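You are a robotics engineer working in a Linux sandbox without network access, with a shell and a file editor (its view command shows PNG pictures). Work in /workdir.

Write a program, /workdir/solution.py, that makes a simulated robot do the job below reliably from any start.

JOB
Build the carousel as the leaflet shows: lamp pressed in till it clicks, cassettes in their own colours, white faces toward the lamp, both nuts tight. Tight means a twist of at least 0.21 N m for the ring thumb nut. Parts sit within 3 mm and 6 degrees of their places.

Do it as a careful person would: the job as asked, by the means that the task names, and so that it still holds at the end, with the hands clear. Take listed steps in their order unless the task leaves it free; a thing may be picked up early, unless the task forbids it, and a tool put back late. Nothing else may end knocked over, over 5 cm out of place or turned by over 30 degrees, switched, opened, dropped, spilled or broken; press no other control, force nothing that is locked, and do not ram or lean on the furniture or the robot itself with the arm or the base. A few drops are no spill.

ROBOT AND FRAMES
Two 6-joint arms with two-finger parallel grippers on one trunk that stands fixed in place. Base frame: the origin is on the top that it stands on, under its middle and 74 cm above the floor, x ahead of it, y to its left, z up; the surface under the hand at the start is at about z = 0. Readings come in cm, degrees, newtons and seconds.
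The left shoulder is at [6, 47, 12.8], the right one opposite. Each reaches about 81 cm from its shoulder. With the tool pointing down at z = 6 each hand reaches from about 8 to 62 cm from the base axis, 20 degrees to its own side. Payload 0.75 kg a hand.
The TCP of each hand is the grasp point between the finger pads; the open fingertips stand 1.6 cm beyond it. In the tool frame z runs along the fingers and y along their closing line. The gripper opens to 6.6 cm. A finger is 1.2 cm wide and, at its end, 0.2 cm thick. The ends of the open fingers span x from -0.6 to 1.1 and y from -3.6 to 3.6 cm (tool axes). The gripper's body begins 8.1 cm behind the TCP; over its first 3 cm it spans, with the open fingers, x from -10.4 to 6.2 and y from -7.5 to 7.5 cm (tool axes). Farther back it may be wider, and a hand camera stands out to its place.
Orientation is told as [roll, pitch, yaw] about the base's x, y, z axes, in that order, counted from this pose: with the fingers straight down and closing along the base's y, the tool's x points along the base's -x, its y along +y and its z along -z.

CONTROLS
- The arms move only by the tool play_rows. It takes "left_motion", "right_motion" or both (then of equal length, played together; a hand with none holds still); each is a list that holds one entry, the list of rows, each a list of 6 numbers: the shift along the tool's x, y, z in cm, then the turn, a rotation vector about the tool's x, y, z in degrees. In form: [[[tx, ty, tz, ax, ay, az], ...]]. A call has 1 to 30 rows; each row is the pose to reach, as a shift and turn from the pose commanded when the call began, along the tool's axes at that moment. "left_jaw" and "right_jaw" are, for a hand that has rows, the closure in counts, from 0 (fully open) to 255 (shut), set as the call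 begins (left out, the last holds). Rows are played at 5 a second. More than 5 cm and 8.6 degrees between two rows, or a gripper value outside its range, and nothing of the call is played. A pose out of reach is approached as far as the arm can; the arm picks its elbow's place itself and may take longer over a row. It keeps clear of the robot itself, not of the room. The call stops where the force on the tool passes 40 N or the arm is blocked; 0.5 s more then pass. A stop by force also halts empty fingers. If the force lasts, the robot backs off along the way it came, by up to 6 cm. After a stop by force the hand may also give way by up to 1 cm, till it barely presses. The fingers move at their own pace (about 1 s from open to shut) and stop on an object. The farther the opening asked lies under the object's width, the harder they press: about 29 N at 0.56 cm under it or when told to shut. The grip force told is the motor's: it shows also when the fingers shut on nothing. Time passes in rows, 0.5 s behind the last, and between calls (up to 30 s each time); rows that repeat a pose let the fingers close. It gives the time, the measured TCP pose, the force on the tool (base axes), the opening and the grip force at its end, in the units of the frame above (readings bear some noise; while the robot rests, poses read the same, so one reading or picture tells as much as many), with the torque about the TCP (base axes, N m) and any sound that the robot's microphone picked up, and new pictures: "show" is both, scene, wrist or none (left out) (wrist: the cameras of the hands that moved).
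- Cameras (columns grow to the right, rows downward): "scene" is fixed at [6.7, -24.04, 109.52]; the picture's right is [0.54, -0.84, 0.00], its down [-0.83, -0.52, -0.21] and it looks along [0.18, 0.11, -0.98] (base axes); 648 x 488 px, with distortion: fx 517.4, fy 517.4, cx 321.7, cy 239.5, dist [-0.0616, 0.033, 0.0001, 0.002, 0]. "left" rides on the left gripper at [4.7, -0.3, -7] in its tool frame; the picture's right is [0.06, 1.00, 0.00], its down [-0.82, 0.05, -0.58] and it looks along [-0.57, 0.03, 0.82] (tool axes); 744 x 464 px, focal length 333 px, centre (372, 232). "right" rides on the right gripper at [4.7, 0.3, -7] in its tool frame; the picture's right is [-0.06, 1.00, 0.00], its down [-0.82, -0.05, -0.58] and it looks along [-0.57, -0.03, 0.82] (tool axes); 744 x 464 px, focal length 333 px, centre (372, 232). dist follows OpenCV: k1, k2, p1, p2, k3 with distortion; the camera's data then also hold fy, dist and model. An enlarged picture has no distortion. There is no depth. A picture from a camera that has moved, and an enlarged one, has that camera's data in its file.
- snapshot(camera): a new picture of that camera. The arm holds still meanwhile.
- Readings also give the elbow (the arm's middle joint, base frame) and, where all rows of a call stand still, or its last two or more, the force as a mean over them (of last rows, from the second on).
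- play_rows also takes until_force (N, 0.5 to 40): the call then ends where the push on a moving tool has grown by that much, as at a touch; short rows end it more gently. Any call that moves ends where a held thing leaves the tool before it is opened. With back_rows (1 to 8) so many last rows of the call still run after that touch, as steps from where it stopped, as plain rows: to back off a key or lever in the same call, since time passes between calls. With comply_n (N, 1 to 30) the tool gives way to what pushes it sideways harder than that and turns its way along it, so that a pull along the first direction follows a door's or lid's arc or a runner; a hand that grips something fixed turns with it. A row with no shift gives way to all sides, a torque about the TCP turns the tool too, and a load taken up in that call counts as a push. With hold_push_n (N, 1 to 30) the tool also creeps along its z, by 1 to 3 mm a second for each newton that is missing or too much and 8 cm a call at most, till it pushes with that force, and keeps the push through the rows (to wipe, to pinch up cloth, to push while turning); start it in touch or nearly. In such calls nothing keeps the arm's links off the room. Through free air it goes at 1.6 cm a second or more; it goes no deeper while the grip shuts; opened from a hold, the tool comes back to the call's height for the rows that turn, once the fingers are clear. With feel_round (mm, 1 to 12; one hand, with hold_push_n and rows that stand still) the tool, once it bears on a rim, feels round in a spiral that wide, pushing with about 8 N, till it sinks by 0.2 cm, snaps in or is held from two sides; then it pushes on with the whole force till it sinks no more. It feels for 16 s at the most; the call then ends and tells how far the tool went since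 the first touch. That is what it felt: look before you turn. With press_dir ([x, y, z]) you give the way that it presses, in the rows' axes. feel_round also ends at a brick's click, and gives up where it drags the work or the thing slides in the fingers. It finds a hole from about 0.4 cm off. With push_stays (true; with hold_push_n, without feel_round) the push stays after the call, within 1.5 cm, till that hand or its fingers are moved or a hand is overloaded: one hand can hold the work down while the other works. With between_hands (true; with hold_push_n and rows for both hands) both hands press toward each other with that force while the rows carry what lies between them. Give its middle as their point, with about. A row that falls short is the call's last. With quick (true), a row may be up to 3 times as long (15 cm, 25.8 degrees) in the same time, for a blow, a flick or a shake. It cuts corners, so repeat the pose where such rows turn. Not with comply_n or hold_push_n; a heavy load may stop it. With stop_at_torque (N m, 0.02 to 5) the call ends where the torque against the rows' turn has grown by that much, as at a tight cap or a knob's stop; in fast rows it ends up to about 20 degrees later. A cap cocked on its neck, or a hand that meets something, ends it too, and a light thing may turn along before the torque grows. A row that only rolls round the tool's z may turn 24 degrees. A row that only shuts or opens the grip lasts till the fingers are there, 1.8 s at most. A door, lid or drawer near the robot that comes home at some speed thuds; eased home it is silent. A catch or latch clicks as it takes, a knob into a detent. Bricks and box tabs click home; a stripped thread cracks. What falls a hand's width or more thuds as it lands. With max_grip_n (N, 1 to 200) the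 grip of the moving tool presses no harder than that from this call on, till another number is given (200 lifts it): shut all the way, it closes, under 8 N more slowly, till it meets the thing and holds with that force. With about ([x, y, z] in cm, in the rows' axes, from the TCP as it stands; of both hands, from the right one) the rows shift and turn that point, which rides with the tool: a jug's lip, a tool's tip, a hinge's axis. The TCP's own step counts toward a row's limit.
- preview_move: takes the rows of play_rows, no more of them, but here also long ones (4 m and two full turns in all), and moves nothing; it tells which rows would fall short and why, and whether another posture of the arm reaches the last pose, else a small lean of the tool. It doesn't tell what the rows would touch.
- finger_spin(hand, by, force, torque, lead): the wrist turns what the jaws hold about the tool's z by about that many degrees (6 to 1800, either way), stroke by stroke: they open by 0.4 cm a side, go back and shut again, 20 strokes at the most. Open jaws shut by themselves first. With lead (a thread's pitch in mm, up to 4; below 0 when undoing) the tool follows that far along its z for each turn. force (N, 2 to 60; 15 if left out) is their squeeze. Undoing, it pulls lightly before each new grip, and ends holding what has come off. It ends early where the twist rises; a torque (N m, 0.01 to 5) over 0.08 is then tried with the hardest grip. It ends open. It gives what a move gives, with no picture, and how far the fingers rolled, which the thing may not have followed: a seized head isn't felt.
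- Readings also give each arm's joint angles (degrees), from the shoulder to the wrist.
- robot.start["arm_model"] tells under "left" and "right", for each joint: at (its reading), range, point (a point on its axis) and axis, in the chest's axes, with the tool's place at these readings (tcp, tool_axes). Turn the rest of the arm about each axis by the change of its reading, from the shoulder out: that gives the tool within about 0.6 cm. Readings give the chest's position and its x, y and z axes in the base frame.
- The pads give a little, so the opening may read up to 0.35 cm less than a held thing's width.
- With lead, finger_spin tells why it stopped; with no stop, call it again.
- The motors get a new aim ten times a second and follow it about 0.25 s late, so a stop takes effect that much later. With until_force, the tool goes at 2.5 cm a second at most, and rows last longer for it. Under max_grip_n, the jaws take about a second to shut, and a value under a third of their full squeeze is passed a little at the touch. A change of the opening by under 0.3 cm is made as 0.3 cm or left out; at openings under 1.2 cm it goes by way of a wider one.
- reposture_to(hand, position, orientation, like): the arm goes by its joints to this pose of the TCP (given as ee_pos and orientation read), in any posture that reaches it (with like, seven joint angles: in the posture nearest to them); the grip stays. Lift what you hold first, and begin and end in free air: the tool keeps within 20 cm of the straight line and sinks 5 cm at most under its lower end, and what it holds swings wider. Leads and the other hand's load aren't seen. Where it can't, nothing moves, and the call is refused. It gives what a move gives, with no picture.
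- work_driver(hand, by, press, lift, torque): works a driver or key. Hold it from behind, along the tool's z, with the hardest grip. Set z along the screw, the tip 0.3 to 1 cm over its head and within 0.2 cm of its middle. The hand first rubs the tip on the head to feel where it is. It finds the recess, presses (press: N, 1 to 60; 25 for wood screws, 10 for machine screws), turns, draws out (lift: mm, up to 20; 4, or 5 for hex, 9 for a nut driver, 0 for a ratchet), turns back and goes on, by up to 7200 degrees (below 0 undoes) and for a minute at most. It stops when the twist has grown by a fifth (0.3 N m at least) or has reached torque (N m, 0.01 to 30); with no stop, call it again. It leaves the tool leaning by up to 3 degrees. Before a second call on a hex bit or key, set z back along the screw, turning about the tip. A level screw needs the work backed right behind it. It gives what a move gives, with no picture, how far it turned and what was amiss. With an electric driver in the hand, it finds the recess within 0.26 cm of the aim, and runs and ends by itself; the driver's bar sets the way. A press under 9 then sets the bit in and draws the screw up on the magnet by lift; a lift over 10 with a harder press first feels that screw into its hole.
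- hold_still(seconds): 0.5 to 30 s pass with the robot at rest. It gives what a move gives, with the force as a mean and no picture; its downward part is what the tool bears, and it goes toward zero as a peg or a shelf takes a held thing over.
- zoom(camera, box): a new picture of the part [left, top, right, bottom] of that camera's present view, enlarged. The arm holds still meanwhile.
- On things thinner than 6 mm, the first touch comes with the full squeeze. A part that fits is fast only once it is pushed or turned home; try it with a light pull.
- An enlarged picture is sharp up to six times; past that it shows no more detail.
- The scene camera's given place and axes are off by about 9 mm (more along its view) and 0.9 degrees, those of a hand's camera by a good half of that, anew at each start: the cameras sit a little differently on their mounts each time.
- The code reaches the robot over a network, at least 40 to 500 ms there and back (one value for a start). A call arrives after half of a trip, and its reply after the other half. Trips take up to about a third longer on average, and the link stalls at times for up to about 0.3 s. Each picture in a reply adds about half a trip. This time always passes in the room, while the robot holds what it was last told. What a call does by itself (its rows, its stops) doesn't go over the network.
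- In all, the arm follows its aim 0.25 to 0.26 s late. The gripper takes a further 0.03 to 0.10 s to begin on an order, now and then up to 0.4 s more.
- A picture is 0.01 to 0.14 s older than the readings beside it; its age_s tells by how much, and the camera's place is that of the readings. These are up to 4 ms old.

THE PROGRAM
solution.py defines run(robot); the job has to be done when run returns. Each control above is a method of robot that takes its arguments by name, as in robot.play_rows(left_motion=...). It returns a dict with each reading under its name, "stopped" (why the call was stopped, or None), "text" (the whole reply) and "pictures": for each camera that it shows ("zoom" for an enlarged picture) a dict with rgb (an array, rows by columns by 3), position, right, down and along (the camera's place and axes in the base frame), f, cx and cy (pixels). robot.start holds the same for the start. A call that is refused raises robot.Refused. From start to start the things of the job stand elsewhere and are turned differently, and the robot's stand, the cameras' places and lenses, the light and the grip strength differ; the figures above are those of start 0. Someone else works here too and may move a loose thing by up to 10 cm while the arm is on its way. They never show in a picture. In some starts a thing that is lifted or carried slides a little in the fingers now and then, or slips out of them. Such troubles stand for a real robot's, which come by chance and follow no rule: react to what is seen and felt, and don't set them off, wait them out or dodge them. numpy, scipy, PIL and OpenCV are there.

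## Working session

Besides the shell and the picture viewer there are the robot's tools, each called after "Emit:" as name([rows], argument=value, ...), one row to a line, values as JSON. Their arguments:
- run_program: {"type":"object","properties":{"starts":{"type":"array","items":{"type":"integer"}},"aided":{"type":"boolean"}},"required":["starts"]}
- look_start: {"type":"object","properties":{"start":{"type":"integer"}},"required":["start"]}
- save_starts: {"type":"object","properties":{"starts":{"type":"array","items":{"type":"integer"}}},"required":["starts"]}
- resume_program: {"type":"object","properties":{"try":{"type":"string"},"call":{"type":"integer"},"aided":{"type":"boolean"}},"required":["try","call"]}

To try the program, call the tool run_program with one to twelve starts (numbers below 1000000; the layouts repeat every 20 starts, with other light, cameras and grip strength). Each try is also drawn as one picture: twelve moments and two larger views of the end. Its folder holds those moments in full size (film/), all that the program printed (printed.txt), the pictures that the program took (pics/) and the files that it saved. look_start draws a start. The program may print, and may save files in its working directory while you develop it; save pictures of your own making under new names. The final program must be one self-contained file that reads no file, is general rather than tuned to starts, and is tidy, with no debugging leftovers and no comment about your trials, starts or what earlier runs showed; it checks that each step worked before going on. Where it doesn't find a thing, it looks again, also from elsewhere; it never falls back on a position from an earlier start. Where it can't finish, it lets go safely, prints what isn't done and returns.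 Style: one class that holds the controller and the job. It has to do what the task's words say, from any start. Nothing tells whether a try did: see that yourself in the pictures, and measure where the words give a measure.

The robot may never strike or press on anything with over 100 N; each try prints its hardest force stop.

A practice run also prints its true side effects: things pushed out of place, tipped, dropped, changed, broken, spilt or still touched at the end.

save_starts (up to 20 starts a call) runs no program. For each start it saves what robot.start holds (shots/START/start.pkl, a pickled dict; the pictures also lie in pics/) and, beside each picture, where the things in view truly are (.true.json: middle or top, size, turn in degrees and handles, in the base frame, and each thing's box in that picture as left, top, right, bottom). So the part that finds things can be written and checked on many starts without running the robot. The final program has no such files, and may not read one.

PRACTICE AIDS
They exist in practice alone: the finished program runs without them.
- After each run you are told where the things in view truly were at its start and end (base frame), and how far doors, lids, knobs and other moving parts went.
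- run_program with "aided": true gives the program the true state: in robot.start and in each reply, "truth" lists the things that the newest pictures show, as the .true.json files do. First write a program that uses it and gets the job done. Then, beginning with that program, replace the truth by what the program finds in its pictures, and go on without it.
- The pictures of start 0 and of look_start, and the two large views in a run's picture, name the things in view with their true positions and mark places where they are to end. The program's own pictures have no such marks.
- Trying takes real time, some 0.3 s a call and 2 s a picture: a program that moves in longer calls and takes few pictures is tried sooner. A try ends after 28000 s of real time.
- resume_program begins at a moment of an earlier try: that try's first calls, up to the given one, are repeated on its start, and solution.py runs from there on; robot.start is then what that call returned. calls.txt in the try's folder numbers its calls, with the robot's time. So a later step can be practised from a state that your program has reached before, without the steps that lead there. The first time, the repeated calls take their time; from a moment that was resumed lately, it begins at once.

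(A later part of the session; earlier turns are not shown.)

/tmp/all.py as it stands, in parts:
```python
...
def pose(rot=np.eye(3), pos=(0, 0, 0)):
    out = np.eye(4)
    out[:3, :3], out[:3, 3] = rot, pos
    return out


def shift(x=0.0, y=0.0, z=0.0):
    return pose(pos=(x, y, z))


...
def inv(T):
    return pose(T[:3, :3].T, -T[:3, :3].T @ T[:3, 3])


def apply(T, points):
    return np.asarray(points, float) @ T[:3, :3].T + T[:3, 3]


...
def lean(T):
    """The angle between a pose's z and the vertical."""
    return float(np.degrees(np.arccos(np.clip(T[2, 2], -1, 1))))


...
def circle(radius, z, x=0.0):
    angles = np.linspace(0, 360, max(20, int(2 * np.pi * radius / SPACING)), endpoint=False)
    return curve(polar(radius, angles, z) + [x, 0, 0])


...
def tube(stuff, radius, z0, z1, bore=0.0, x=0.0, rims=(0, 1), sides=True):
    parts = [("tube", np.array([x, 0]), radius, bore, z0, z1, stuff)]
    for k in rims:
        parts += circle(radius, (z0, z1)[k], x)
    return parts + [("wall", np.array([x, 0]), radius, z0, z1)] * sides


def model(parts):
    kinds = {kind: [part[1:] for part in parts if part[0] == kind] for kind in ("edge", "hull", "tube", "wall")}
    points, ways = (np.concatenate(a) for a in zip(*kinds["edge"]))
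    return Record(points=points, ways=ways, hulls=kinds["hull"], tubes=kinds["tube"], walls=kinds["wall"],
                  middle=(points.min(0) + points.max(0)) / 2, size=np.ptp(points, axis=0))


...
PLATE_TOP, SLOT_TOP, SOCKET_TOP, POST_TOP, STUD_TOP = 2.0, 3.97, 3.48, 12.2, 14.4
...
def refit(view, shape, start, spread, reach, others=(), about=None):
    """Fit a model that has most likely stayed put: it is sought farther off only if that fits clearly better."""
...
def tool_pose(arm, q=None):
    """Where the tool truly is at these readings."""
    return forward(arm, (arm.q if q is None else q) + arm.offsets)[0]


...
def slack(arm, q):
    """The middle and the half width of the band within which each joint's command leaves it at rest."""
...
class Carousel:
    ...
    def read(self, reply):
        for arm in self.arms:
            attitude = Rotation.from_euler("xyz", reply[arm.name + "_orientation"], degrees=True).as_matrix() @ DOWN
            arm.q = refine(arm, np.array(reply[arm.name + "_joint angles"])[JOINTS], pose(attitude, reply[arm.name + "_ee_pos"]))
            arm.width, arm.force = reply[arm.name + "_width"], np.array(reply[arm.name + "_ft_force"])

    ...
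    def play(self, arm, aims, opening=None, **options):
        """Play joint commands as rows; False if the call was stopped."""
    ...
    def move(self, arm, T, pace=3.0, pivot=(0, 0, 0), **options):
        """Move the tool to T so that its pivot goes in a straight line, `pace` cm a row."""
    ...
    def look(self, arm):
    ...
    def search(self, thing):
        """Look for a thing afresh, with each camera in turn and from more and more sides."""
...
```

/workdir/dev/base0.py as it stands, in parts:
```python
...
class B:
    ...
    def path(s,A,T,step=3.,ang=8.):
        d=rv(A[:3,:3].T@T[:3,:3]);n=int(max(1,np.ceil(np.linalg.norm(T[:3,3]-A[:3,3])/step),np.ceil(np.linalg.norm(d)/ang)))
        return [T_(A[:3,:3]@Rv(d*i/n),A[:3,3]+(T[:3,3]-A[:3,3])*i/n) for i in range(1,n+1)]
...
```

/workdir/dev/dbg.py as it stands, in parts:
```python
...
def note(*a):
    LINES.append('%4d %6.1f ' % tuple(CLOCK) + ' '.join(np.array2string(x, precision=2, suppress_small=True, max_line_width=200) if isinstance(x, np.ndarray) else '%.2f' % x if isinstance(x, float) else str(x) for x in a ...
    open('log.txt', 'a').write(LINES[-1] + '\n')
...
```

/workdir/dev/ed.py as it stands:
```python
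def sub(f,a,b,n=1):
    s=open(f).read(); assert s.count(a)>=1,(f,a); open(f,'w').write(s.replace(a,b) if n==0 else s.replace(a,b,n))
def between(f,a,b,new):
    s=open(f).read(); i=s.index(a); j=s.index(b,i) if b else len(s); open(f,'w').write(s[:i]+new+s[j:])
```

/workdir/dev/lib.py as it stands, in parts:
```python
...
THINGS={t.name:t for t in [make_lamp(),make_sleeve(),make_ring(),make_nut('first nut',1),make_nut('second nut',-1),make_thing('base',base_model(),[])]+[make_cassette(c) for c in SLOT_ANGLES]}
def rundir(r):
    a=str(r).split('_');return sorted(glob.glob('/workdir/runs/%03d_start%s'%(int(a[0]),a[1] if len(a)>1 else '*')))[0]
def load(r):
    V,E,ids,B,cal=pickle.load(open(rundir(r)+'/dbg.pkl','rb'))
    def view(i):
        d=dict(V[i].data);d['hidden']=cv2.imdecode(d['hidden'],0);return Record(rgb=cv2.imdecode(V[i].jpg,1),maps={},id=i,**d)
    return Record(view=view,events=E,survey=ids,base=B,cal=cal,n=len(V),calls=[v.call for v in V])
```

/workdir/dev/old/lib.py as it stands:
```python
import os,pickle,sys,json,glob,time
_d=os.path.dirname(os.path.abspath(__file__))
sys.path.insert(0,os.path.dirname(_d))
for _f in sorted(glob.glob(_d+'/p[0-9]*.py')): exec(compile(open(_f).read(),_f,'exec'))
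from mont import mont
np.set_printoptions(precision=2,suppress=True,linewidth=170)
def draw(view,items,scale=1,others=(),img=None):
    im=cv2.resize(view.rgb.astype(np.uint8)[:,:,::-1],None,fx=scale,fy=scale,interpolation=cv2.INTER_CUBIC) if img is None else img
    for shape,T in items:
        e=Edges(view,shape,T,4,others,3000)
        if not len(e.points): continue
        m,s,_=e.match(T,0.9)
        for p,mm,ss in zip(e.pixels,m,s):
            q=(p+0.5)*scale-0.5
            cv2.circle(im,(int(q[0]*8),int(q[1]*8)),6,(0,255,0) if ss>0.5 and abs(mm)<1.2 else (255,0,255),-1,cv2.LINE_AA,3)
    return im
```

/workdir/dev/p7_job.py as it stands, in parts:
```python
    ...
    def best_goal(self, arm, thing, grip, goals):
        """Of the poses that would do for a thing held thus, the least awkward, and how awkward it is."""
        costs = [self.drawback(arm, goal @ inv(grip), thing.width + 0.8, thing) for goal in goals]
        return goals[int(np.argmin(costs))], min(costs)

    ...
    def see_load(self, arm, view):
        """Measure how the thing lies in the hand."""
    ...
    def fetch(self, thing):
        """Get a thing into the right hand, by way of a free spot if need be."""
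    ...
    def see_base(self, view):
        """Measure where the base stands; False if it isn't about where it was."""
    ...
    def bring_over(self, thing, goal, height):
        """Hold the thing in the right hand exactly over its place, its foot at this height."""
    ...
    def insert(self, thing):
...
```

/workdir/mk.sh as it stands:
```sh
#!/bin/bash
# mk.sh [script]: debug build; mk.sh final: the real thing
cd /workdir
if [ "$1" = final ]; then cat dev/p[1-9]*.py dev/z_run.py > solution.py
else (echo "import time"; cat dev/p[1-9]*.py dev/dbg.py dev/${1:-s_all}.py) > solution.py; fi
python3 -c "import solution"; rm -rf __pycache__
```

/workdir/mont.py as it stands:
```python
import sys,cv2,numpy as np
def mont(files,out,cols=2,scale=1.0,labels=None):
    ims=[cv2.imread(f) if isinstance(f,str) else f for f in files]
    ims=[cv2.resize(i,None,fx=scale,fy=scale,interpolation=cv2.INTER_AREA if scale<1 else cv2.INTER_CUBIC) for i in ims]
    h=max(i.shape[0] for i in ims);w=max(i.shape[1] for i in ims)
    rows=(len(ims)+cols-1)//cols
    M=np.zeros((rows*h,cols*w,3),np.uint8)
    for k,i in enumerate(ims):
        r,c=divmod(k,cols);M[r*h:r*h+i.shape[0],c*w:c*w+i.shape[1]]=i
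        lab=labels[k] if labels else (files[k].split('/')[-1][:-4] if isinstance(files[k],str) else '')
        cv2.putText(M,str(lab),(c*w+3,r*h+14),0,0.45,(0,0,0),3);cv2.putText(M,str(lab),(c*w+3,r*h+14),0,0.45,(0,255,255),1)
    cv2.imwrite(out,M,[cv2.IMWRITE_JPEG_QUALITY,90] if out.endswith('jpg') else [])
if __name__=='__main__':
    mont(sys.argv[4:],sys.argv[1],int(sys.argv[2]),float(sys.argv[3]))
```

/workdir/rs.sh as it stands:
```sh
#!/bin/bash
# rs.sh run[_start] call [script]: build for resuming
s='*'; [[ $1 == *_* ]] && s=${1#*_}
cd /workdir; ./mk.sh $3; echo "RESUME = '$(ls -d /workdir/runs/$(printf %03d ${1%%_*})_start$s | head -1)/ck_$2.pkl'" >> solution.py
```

View /workdir/v/a.jpg

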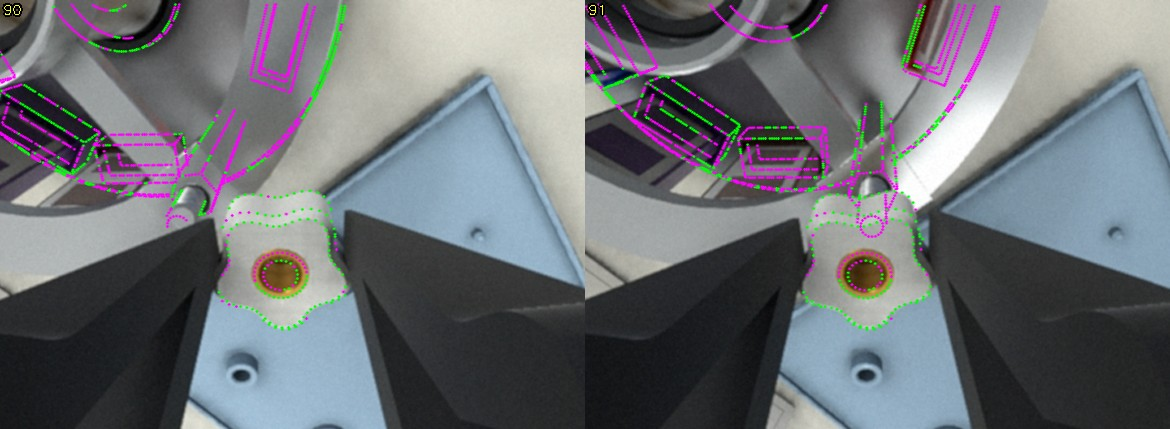

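```bash
cd /workdir && cat > dev/t11.py <<'E'
from lib import *
base,ring,nut=THINGS['base'].shape,THINGS['top ring'].shape,THINGS['first nut'].shape
stud=model(tube("metal", 0.39, 13.0, 14.25, rims=()) + circle(0.3, 14.35))
for r in sys.argv[1:]:
    R=load(r)
    for e in R.events:
        if e[2]=='bring_over' and 'nut' in e[1]:
            v=R.view(e[0]);N=v.pose@inv(e[6])@e[4];b=[x for x in R.events if x[0]==e[0] and x[1]=='base'][-1];B=v.pose@inv(b[6])@b[4]
            s=np.sign(apply(inv(B),N[:3,3])[0]);P=[7.6*s,0,14.3]
            f=refit(v,ring,B@shift(z=POST_TOP),[.5,.5,.5,1,1,2],14,[(nut,N)]);B2=f.pose@shift(z=-POST_TOP)
            g=refit(v,stud,B2@shift(7.6*s),[.15,.15,.03,.01,.01,.01],7,[(nut,N),(ring,f.pose)])
            k=(inv(v.tool)[:3,:3])
            print(r,e[0],'base %.2f ring %.2f stud %.2f'%(b[5],f.share,g.share),k@(apply(B2,P)-apply(B,P)),k@(apply(g.pose,[0,0,14.3])-apply(B2,P)),'lean %.1f %.1f'%(lean(B),lean(B2)))
E
python3 dev/t11.py 23_1 24_2 24_4 24_5 24_6 24_7 25_8 25_9 25_11 25_12
```

```text
23_1 75 base 0.66 ring 0.80 stud 0.00 [ 0.09 -0.1   0.15] [0. 0. 0.] lean 0.5 0.1
23_1 91 base 0.62 ring 0.76 stud 0.00 [ 0.3  -0.03  0.05] [-0.  0. -0.] lean 0.9 0.3
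24_2 69 base 0.64 ring 0.78 stud 0.00 [ 0.15 -0.08  0.12] [-0. -0.  0.] lean 0.9 0.1
24_2 85 base 0.70 ring 0.81 stud 0.00 [0.08 0.03 0.15] [0. 0. 0.] lean 0.8 0.1
24_4 118 base 0.69 ring 0.81 stud 0.00 [-0.06 -0.03  0.06] [-0.  0.  0.] lean 0.4 0.1
24_4 134 base 0.60 ring 0.79 stud 0.00 [ 0.1   0.05 -0.  ] [-0.  0. -0.] lean 1.1 0.2
24_5 78 base 0.66 ring 0.76 stud 0.00 [-0.01 -0.21  0.28] [0. 0. 0.] lean 1.2 0.1
24_5 94 base 0.55 ring 0.76 stud 0.00 [0.09 0.08 0.16] [ 0. -0. -0.] lean 0.8 0.4
24_6 76 base 0.64 ring 0.76 stud 0.00 [ 0.04 -0.08  0.19] [ 0. -0. -0.] lean 0.5 0.2
24_6 93 base 0.56 ring 0.74 stud 0.00 [0.3  0.06 0.16] [-0. -0. -0.] lean 1.2 0.3
24_7 97 base 0.65 ring 0.76 stud 0.00 [ 0.15 -0.24  0.12] [-0. -0.  0.] lean 0.8 0.1
24_7 110 base 0.72 ring 0.80 stud 0.00 [ 0.06 -0.01  0.15] [0. 0. 0.] lean 0.4 0.2
25_8 75 base 0.66 ring 0.75 stud 0.00 [0.08 0.04 0.09] [0. 0. 0.] lean 0.6 0.2
25_8 91 base 0.52 ring 0.72 stud 0.00 [0.4  0.1  0.14] [-0. -0. -0.] lean 2.0 0.2
25_9 81 base 0.71 ring 0.77 stud 0.00 [ 0.04 -0.16  0.2 ] [-0.  0. -0.] lean 0.7 0.0
25_9 94 base 0.62 ring 0.78 stud 0.00 [ 0.09 -0.02  0.16] [0. 0. 0.] lean 0.8 0.2
25_11 84 base 0.64 ring 0.79 stud 0.00 [0.12 0.05 0.33] [-0.  0.  0.] lean 1.0 0.2
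25_11 100 base 0.73 ring 0.81 stud 0.00 [ 0.05 -0.08  0.15] [-0. -0.  0.] lean 0.2 0.1
25_12 81 base 0.63 ring 0.74 stud 0.00 [0.1  0.12 0.17] [-0.  0.  0.] lean 0.4 0.2
25_12 100 base 0.68 ring 0.81 stud 0.00 [ 0.03 -0.16  0.22] [0. 0. 0.] lean 0.7 0.1
```

```bash
cd /workdir && python3 - <<'E'
import sys; sys.path.insert(0,'dev')
from ed import *
f='dev/p7_job.py'
between(f,"    def see_base(self, view):","    def bring_over",'''    def see_base(self, view):
        """Measure where the base stands, by its top ring once that is on; False if it isn't about where it was."""
        mark, seat = (self.base, np.eye(4)) if self.ring.seat is None else (self.ring, self.ring.seat)
        others = [(part.shape, part.pose) for part in self.parts if part.seat is not None and part is not mark]
        if view.arm.load is not None:
            others.append((view.arm.load.shape, view.tool @ view.arm.grip))
        found = refit(view, mark.shape, mark.pose, [1, 1, 1, 1, 1, 3], 14, others)
        if found.share > 0.45:
            self.place_base(found.pose @ inv(seat))
        return found.share > 0.45

    def place_base(self, T):
        self.base.pose = T
        for part in self.parts:
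            if part.seat is not None:
                part.pose = T @ part.seat

''')
E
cat > dev/s_nut3.py <<'E'
def script(job):
    arm = job.right; nut = job.nuts[1]
    job.fetch(nut)
    goal = inv(job.base.pose) @ job.best_goal(arm, nut, arm.grip, [job.base.pose @ g for g in nut.goals])[0]
    def where(tag):
        P = inv(job.base.pose) @ tool_pose(arm) @ arm.grip
        note(tag, P[:3, 3], 'lean %.1f q6 %.1f w %.2f' % (lean(P), arm.q[5], arm.width), 'F', arm.force, 'Tz', job.reply['right_torque'][2])
    for off in (0, 0.25, -0.45):
        g = shift(off * .7, off * .7) @ goal
        job.bring_over(nut, g, nut.entry + 0.25)
        for z in (14.4, 14.1, 13.8, 13.6):
            job.move(arm, job.base.pose @ shift(z=z - goal[2, 3]) @ g @ inv(arm.grip)); where('down')
        if off:
            job.play(arm, [arm.aim] * 2, hold_push_n=8, feel_round=5); where('felt'); arm.aim = arm.q + slack(arm, arm.q)[0]
        v = job.look(arm); G = arm.grip; job.see_load(arm, v); job.see_base(v); where('seen'); arm.grip = G
        job.move(arm, shift(z=2.5) @ tool_pose(arm), 0.8); where('up')
E
ls runs/025_start8/ck_* | sed 's/.*ck_//' | sort -n | tail -1; ./rs.sh 25_8 $(ls runs/025_start8/ck_* | sed 's/.*ck_//; s/.pkl//' | sort -n | tail -1) s_nut3
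```

```text
518.pkl
```

Emit:
resume_program(try="runs/025_start8", call=518)

```text
start 8: the program ran to its end; ended at 1026 s after 80 calls; force stops 1, the hardest at 42 N; side effects: none; picture: runs/026_start8/film.png
truly, at the start (base frame, cm): carousel base middle [31.8, -21.1, 7.2], turned -92.0 degrees; red strip cassette middle [24.5, 15.6, 5.5], turned 64.0 degrees; orange strip cassette middle [44.8, -51.0, 5.5], turned -90.0 degrees; yellow strip cassette middle [34.9, 16.7, 5.5], turned -47.0 degrees; green strip cassette middle [44.8, -39.0, 5.5], turned -90.0 degrees; teal strip cassette middle [44.8, -57.0, 5.5], turned -90.0 degrees; blue strip cassette middle [39.2, -3.0, 5.5], turned 179.0 degrees; purple strip cassette middle [44.8, -45.0, 5.5], turned -90.0 degrees; brown strip cassette middle [27.7, -4.4, 5.5], turned 42.0 degrees; filter sleeve middle [23.7, 7.5, 6.1], turned 79.0 degrees; carousel top ring middle [32.3, -56.5, 2.5], turned -91.0 degrees; arc lamp middle [43.5, 0.0, 5.7], turned -90.0 degrees; ring thumb nut middle [39.1, 1.0, 1.4], turned -73.0 degrees; ring thumb nut middle [36.3, 9.5, 1.4], turned -104.0 degrees; lamp tray middle [35.0, 6.0, 1.1], turned -90.0 degrees; light carousel leaflet middle [61.6, -20.3, 13.3], turned -88.0 degrees
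truly, at the end (base frame, cm): carousel base middle [31.6, -21.0, 7.2], turned -90.0 degrees; red strip cassette middle [27.2, -14.8, 7.0], turned 36.0 degrees; orange strip cassette middle [24.4, -18.6, 7.0], turned 72.0 degrees; yellow strip cassette middle [24.4, -23.3, 7.0], turned 108.0 degrees; green strip cassette middle [27.1, -27.1, 7.0], turned 144.0 degrees; blue strip cassette middle [38.8, -23.4, 7.0], turned -108.0 degrees; purple strip cassette middle [38.9, -18.7, 7.0], turned -72.0 degrees; brown strip cassette middle [36.1, -14.9, 7.0], turned -36.0 degrees; filter sleeve middle [31.6, -21.0, 7.6], turned 52.0 degrees; carousel top ring middle [31.6, -21.0, 13.4], turned -90.0 degrees; arc lamp middle [31.6, -21.0, 7.2], turned -90.0 degrees; ring thumb nut middle [31.7, -13.4, 14.5], turned 138.0 degrees; lamp tray middle [35.0, 6.0, 1.1], turned -90.0 degrees; light carousel leaflet middle [61.6, -20.3, 13.3], turned -88.0 degrees; teal test t-shirt middle [50.0, 35.6, 2.8], its own corners (two of the hem, then the upper outer ends) [[56.3, 33.8, 0.2], [53.4, 42.5, 0.2], [50.4, 45.2, 0.1], [54.4, 27.4, 0.1]], the middle of its top edge [40.0, 37.7, 0.2], 20% lying open; ring tray middle [35.0, -48.0, 1.1], turned -90.0 degrees
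```

```bash
cd /workdir && awk '/bring_over second nut True/{f=1} f' runs/026_start8/log.txt | grep -v -e ' fit ' -e ' load ' | sed 's/  */ /g' | cut -c1-260
```

```text
 567 955.0 bring_over second nut True F [8.4 9.2 1.6]
 568 956.3 down [-7.64 -0.15 14.54] lean 0.3 q6 1.1 w 3.02 F [-3.5 -4.7 -0.3] Tz 0.00
 569 957.6 down [-7.66 -0.12 14.5 ] lean 0.4 q6 0.9 w 3.02 F [-0.4 3.4 14.5] Tz -0.02
 570 958.9 down [-7.52 0.06 13.86] lean 0.1 q6 1.0 w 3.02 F [-0.2 2.7 19.2] Tz 0.04
 571 960.1 down [-7.53 0.06 13.86] lean 0.3 q6 1.0 w 3.02 F [ 1. -1.3 19.6] Tz -0.05
 572 960.1 seen [-7.5 0.02 13.94] lean 0.6 q6 0.8 w 3.02 F [ 1. -1.3 19.6] Tz -0.05
 573 962.7 up [-7.62 0.1 15.75] lean 0.4 q6 0.8 w 3.02 F [-0.6 -1.8 -5.8] Tz 0.03
 581 972.4 settle True [0.04 0.05 0.19 0.11 0.18 0. ]
 581 972.4 bring_over second nut True F [-0.1 0.7 1.1]
 582 973.6 down [-7.48 0.12 14.58] lean 0.2 q6 0.8 w 3.02 F [-6.9 -8.1 -4. ] Tz 0.01
 583 975.0 down [-7.44 0.07 14.08] lean 0.1 q6 0.8 w 3.02 F [1.5 3.2 3.9] Tz 0.01
 584 976.2 down [-7.48 0.07 13.93] lean 0.2 q6 0.6 w 3.02 F [-2.3 1.5 7.5] Tz -0.05
 585 977.4 down [-7.49 0.09 13.93] lean 0.4 q6 0.6 w 3.02 F [ 1.2 4.1 17.4] Tz 0.04
 586 994.5 < play_rows the right tool went since the first touch: [-0.03, 0.01, -0.13]
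 586 994.5 felt [-7.51 0.09 13.79] lean 1.5 q6 3.2 w 3.02 F [-0.6 -4.8 6.5] Tz -0.02
 587 994.5 seen [-7.51 0.01 13.94] lean 0.7 q6 3.1 w 3.02 F [-0.6 -4.8 6.5] Tz -0.02
 588 997.0 up [-7.09 -0.3 14.36] lean 2.6 q6 2.9 w 3.02 F [ -7.2 -15.1 -26.9] Tz 0.00
 589 998.8 < play_rows stopped in row 2 (right hand): the held thing left the tool; the commanded pose is now the measured one
 591 1000.2 bring_over second nut False F [8.2 9.1 3.4]
 592 1002.2 down [-7.44 0.47 14.77] lean 1.0 q6 1.5 w 0.00 F [ 7.3 -1.1 17.9] Tz -0.01
 593 1003.5 down [-7.45 0.49 14.75] lean 1.5 q6 1.6 w 0.00 F [11.6 -3.8 21.7] Tz 0.02
 594 1004.8 down [-7.47 0.49 14.74] lean 2.0 q6 1.6 w 0.00 F [13.2 -9.6 31.6] Tz 0.10
 595 1006.0 < play_rows stops so far: 1, the hardest at 42 N | stopped in row 2 (right hand): the force on the tool passed its limit at 42 N (the readings are from after the stop); the commanded pose is now the measured one
 595 1006.0 down [-7.45 0.48 14.79] lean 1.9 q6 1.3 w 0.00 F [0.1 1.1 2.8] Tz -0.03
 596 1023.5 < play_rows the right tool went since the first touch: [-1.25, 0.64, -0.02] | stops so far: 1, the hardest at 42 N
 596 1023.5 felt [-8.13 -0.71 14.75] lean 3.7 q6 3.8 w 0.00 F [ 2.6 -0.6 21.4] Tz 0.03
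 597 1023.5 seen [-8.03 -0.44 14.73] lean 3.9 q6 3.8 w 0.00 F [ 2.6 -0.6 21.4] Tz 0.03
 598 1025.9 < play_rows stops so far: 1, the hardest at 42 N
 598 1025.9 up [-8.17 -0.78 16.35] lean 3.2 q6 3.9 w 0.00 F [-2.7 -4.8 -3.7] Tz -0.02
 598 1025.9 real 96.23 MB 172
```

```bash
cd /workdir && cat > dev/t12.py <<'E'
from lib import *
import re
ring,nut=THINGS['top ring'].shape,THINGS['first nut'].shape
for r in sys.argv[1:]:
    R=load(r);L=open(rundir(r)+'/log.txt').read().split('\n')
    rows=[re.search(r'row (\d+)',l)[1] for l in L if 'torque grew' in l]
    for n in('first nut','second nut'):
        E={};[E.setdefault(e[0],[]).append(e) for e in R.events if e[2]=='regrip' and e[1]==n];E=[max(x,key=lambda e:e[5]) for x in E.values()]
        if len(E)<3: continue
        b=[x for x in R.events if x[0]<E[0][0] and x[1]=='base'][-1];out=[]
        for e in(E[0],E[-1]):
            v=R.view(e[0]);N=v.pose@inv(e[6])@e[4];f=refit(v,ring,b[4]@shift(z=POST_TOP),[.5,.5,.5,1,1,2],14,[(nut,N)]);out+=[f.share,(inv(f.pose)@N)[2,3]-.8]
        print(r,n[0],len(E),'drop %.2f'%(E[0][4][2,3]-E[-1][4][2,3]),np.array(out),'z %.2f'%E[-1][4][2,3],rows)
E
python3 dev/t12.py 23_1 24_2 24_4 24_5 24_6 24_7 25_9 25_11 25_12
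```

```text
23_1 f 9 drop 0.73 [0.71 0.86 0.71 0.15] z 13.10 ['6', '5', '4', '21']
23_1 s 9 drop 0.68 [0.81 0.87 0.81 0.17] z 13.21 ['6', '5', '4', '21']
24_2 f 9 drop 0.74 [0.72 0.91 0.71 0.15] z 13.22 ['8', '3', '8', '5']
24_2 s 9 drop 0.74 [0.76 0.88 0.78 0.15] z 13.10 ['8', '3', '8', '5']
24_4 f 9 drop 0.69 [0.8  0.9  0.79 0.19] z 13.15 ['3', '4', '9', '11']
24_4 s 9 drop 0.74 [0.71 0.85 0.71 0.13] z 13.25 ['3', '4', '9', '11']
24_5 f 9 drop 0.74 [0.73 0.9  0.75 0.15] z 13.15 ['9', '9', '3', '3']
24_5 s 9 drop 0.70 [0.74 0.87 0.77 0.16] z 13.16 ['9', '9', '3', '3']
24_6 f 10 drop 0.71 [0.73 0.85 0.75 0.17] z 13.18 ['4', '10', '4', '7', '5']
24_6 s 9 drop 0.72 [0.74 0.94 0.75 0.18] z 13.20 ['4', '10', '4', '7', '5']
24_7 f 9 drop 0.74 [0.72 0.9  0.72 0.16] z 13.25 ['7', '4', '4', '5']
24_7 s 9 drop 0.68 [0.73 0.86 0.72 0.15] z 13.12 ['7', '4', '4', '5']
25_9 f 9 drop 0.71 [0.74 0.88 0.72 0.18] z 13.18 ['2', '8', '3', '10']
25_9 s 9 drop 0.69 [0.77 0.88 0.78 0.19] z 13.21 ['2', '8', '3', '10']
25_11 f 9 drop 0.75 [0.77 0.93 0.8  0.16] z 13.17 ['12', '3', '4']
25_11 s 9 drop 0.68 [0.76 0.87 0.83 0.14] z 13.18 ['12', '3', '4']
25_12 f 12 drop 0.71 [0.82 0.89 0.83 0.19] z 13.19 ['5', '4', '10', '8', '4', '4']
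25_12 s 9 drop 0.72 [0.7  0.87 0.67 0.2 ] z 13.15 ['5', '4', '10', '8', '4', '4']
```

```bash
cd /workdir; python3 - <<'E'
import glob,re,numpy as np
np.set_printoptions(precision=2,suppress=True,linewidth=150)
S={}
for d in sorted(glob.glob('runs/02[345]_*')):
    try: L=open(d+'/log.txt').read().split('\n')
    except: continue
    for l in L:
        m=re.search(r'fit (see_load|bring_over|see_base) v\d+ (.*?) (\d\.\d\d) \[(.*)\]',l)
        if m: S.setdefault((m[1],m[2].split()[-1]),[]).append([float(m[3])]+[float(x) for x in m[4].split()])
for k,x in S.items():
    x=np.array(x);print(k,len(x),'share min %.2f'%x[:,0].min(),'mean',x[:,1:].mean(0)[2].round(2),'max',np.abs(x[:,1:]).max(0))
E
grep -h " lower " runs/02[345]_*/log.txt | awk '{n=$4; if($5=="cassette")n="cass"; for(i=1;i<=NF;i++) if($i=="F") v=$(i-1); if(!(n in mx)||v>mx[n])mx[n]=v; if(!(n in mn)||v<mn[n])mn[n]=v} END{for(n in mx)print n,mn[n],mx[n]}'; grep -c " push " runs/02[345]_*/log.txt | cut -d: -f2 | tr '\n' ' '
```

```text
('see_load', 'lamp') 12 share min 0.70 mean -0.02 max [0.14 0.16 0.08 1.01 0.83 0.09]
('see_base', 'base') 298 share min 0.52 mean 0.01 max [0.28 0.15 0.27 1.15 1.05 0.54]
('bring_over', 'lamp') 12 share min 0.75 mean 0.0 max [0.01 0.01 0.02 0.02 0.03 0.  ]
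('see_load', 'cassette') 125 share min 0.54 mean -0.01 max [0.22 0.36 0.22 1.4  1.24 1.03]
('bring_over', 'cassette') 95 share min 0.61 mean 0.0 max [0.03 0.04 0.06 0.07 0.05 0.03]
('see_load', 'sleeve') 21 share min 0.63 mean 0.04 max [0.18 0.13 0.11 0.46 1.22 0.06]
('bring_over', 'sleeve') 11 share min 0.58 mean 0.01 max [0.02 0.03 0.02 0.08 0.07 0.  ]
('see_load', 'ring') 11 share min 0.69 mean -0.01 max [0.07 0.1  0.06 0.46 0.35 0.25]
('bring_over', 'ring') 11 share min 0.70 mean 0.0 max [0.01 0.   0.   0.04 0.04 0.01]
('see_load', 'nut') 30 share min 0.52 mean -0.19 max [0.07 0.17 0.42 2.86 3.64 0.42]
('bring_over', 'nut') 20 share min 0.55 mean 0.0 max [0.02 0.02 0.05 0.   0.   0.  ]
top -0.05 0.05
filter -0.15 -0.09
cass -0.16 0.35
lamp -0.03 0.05
2 3 2 3 1 3 3 3 2 2 3 4 
```

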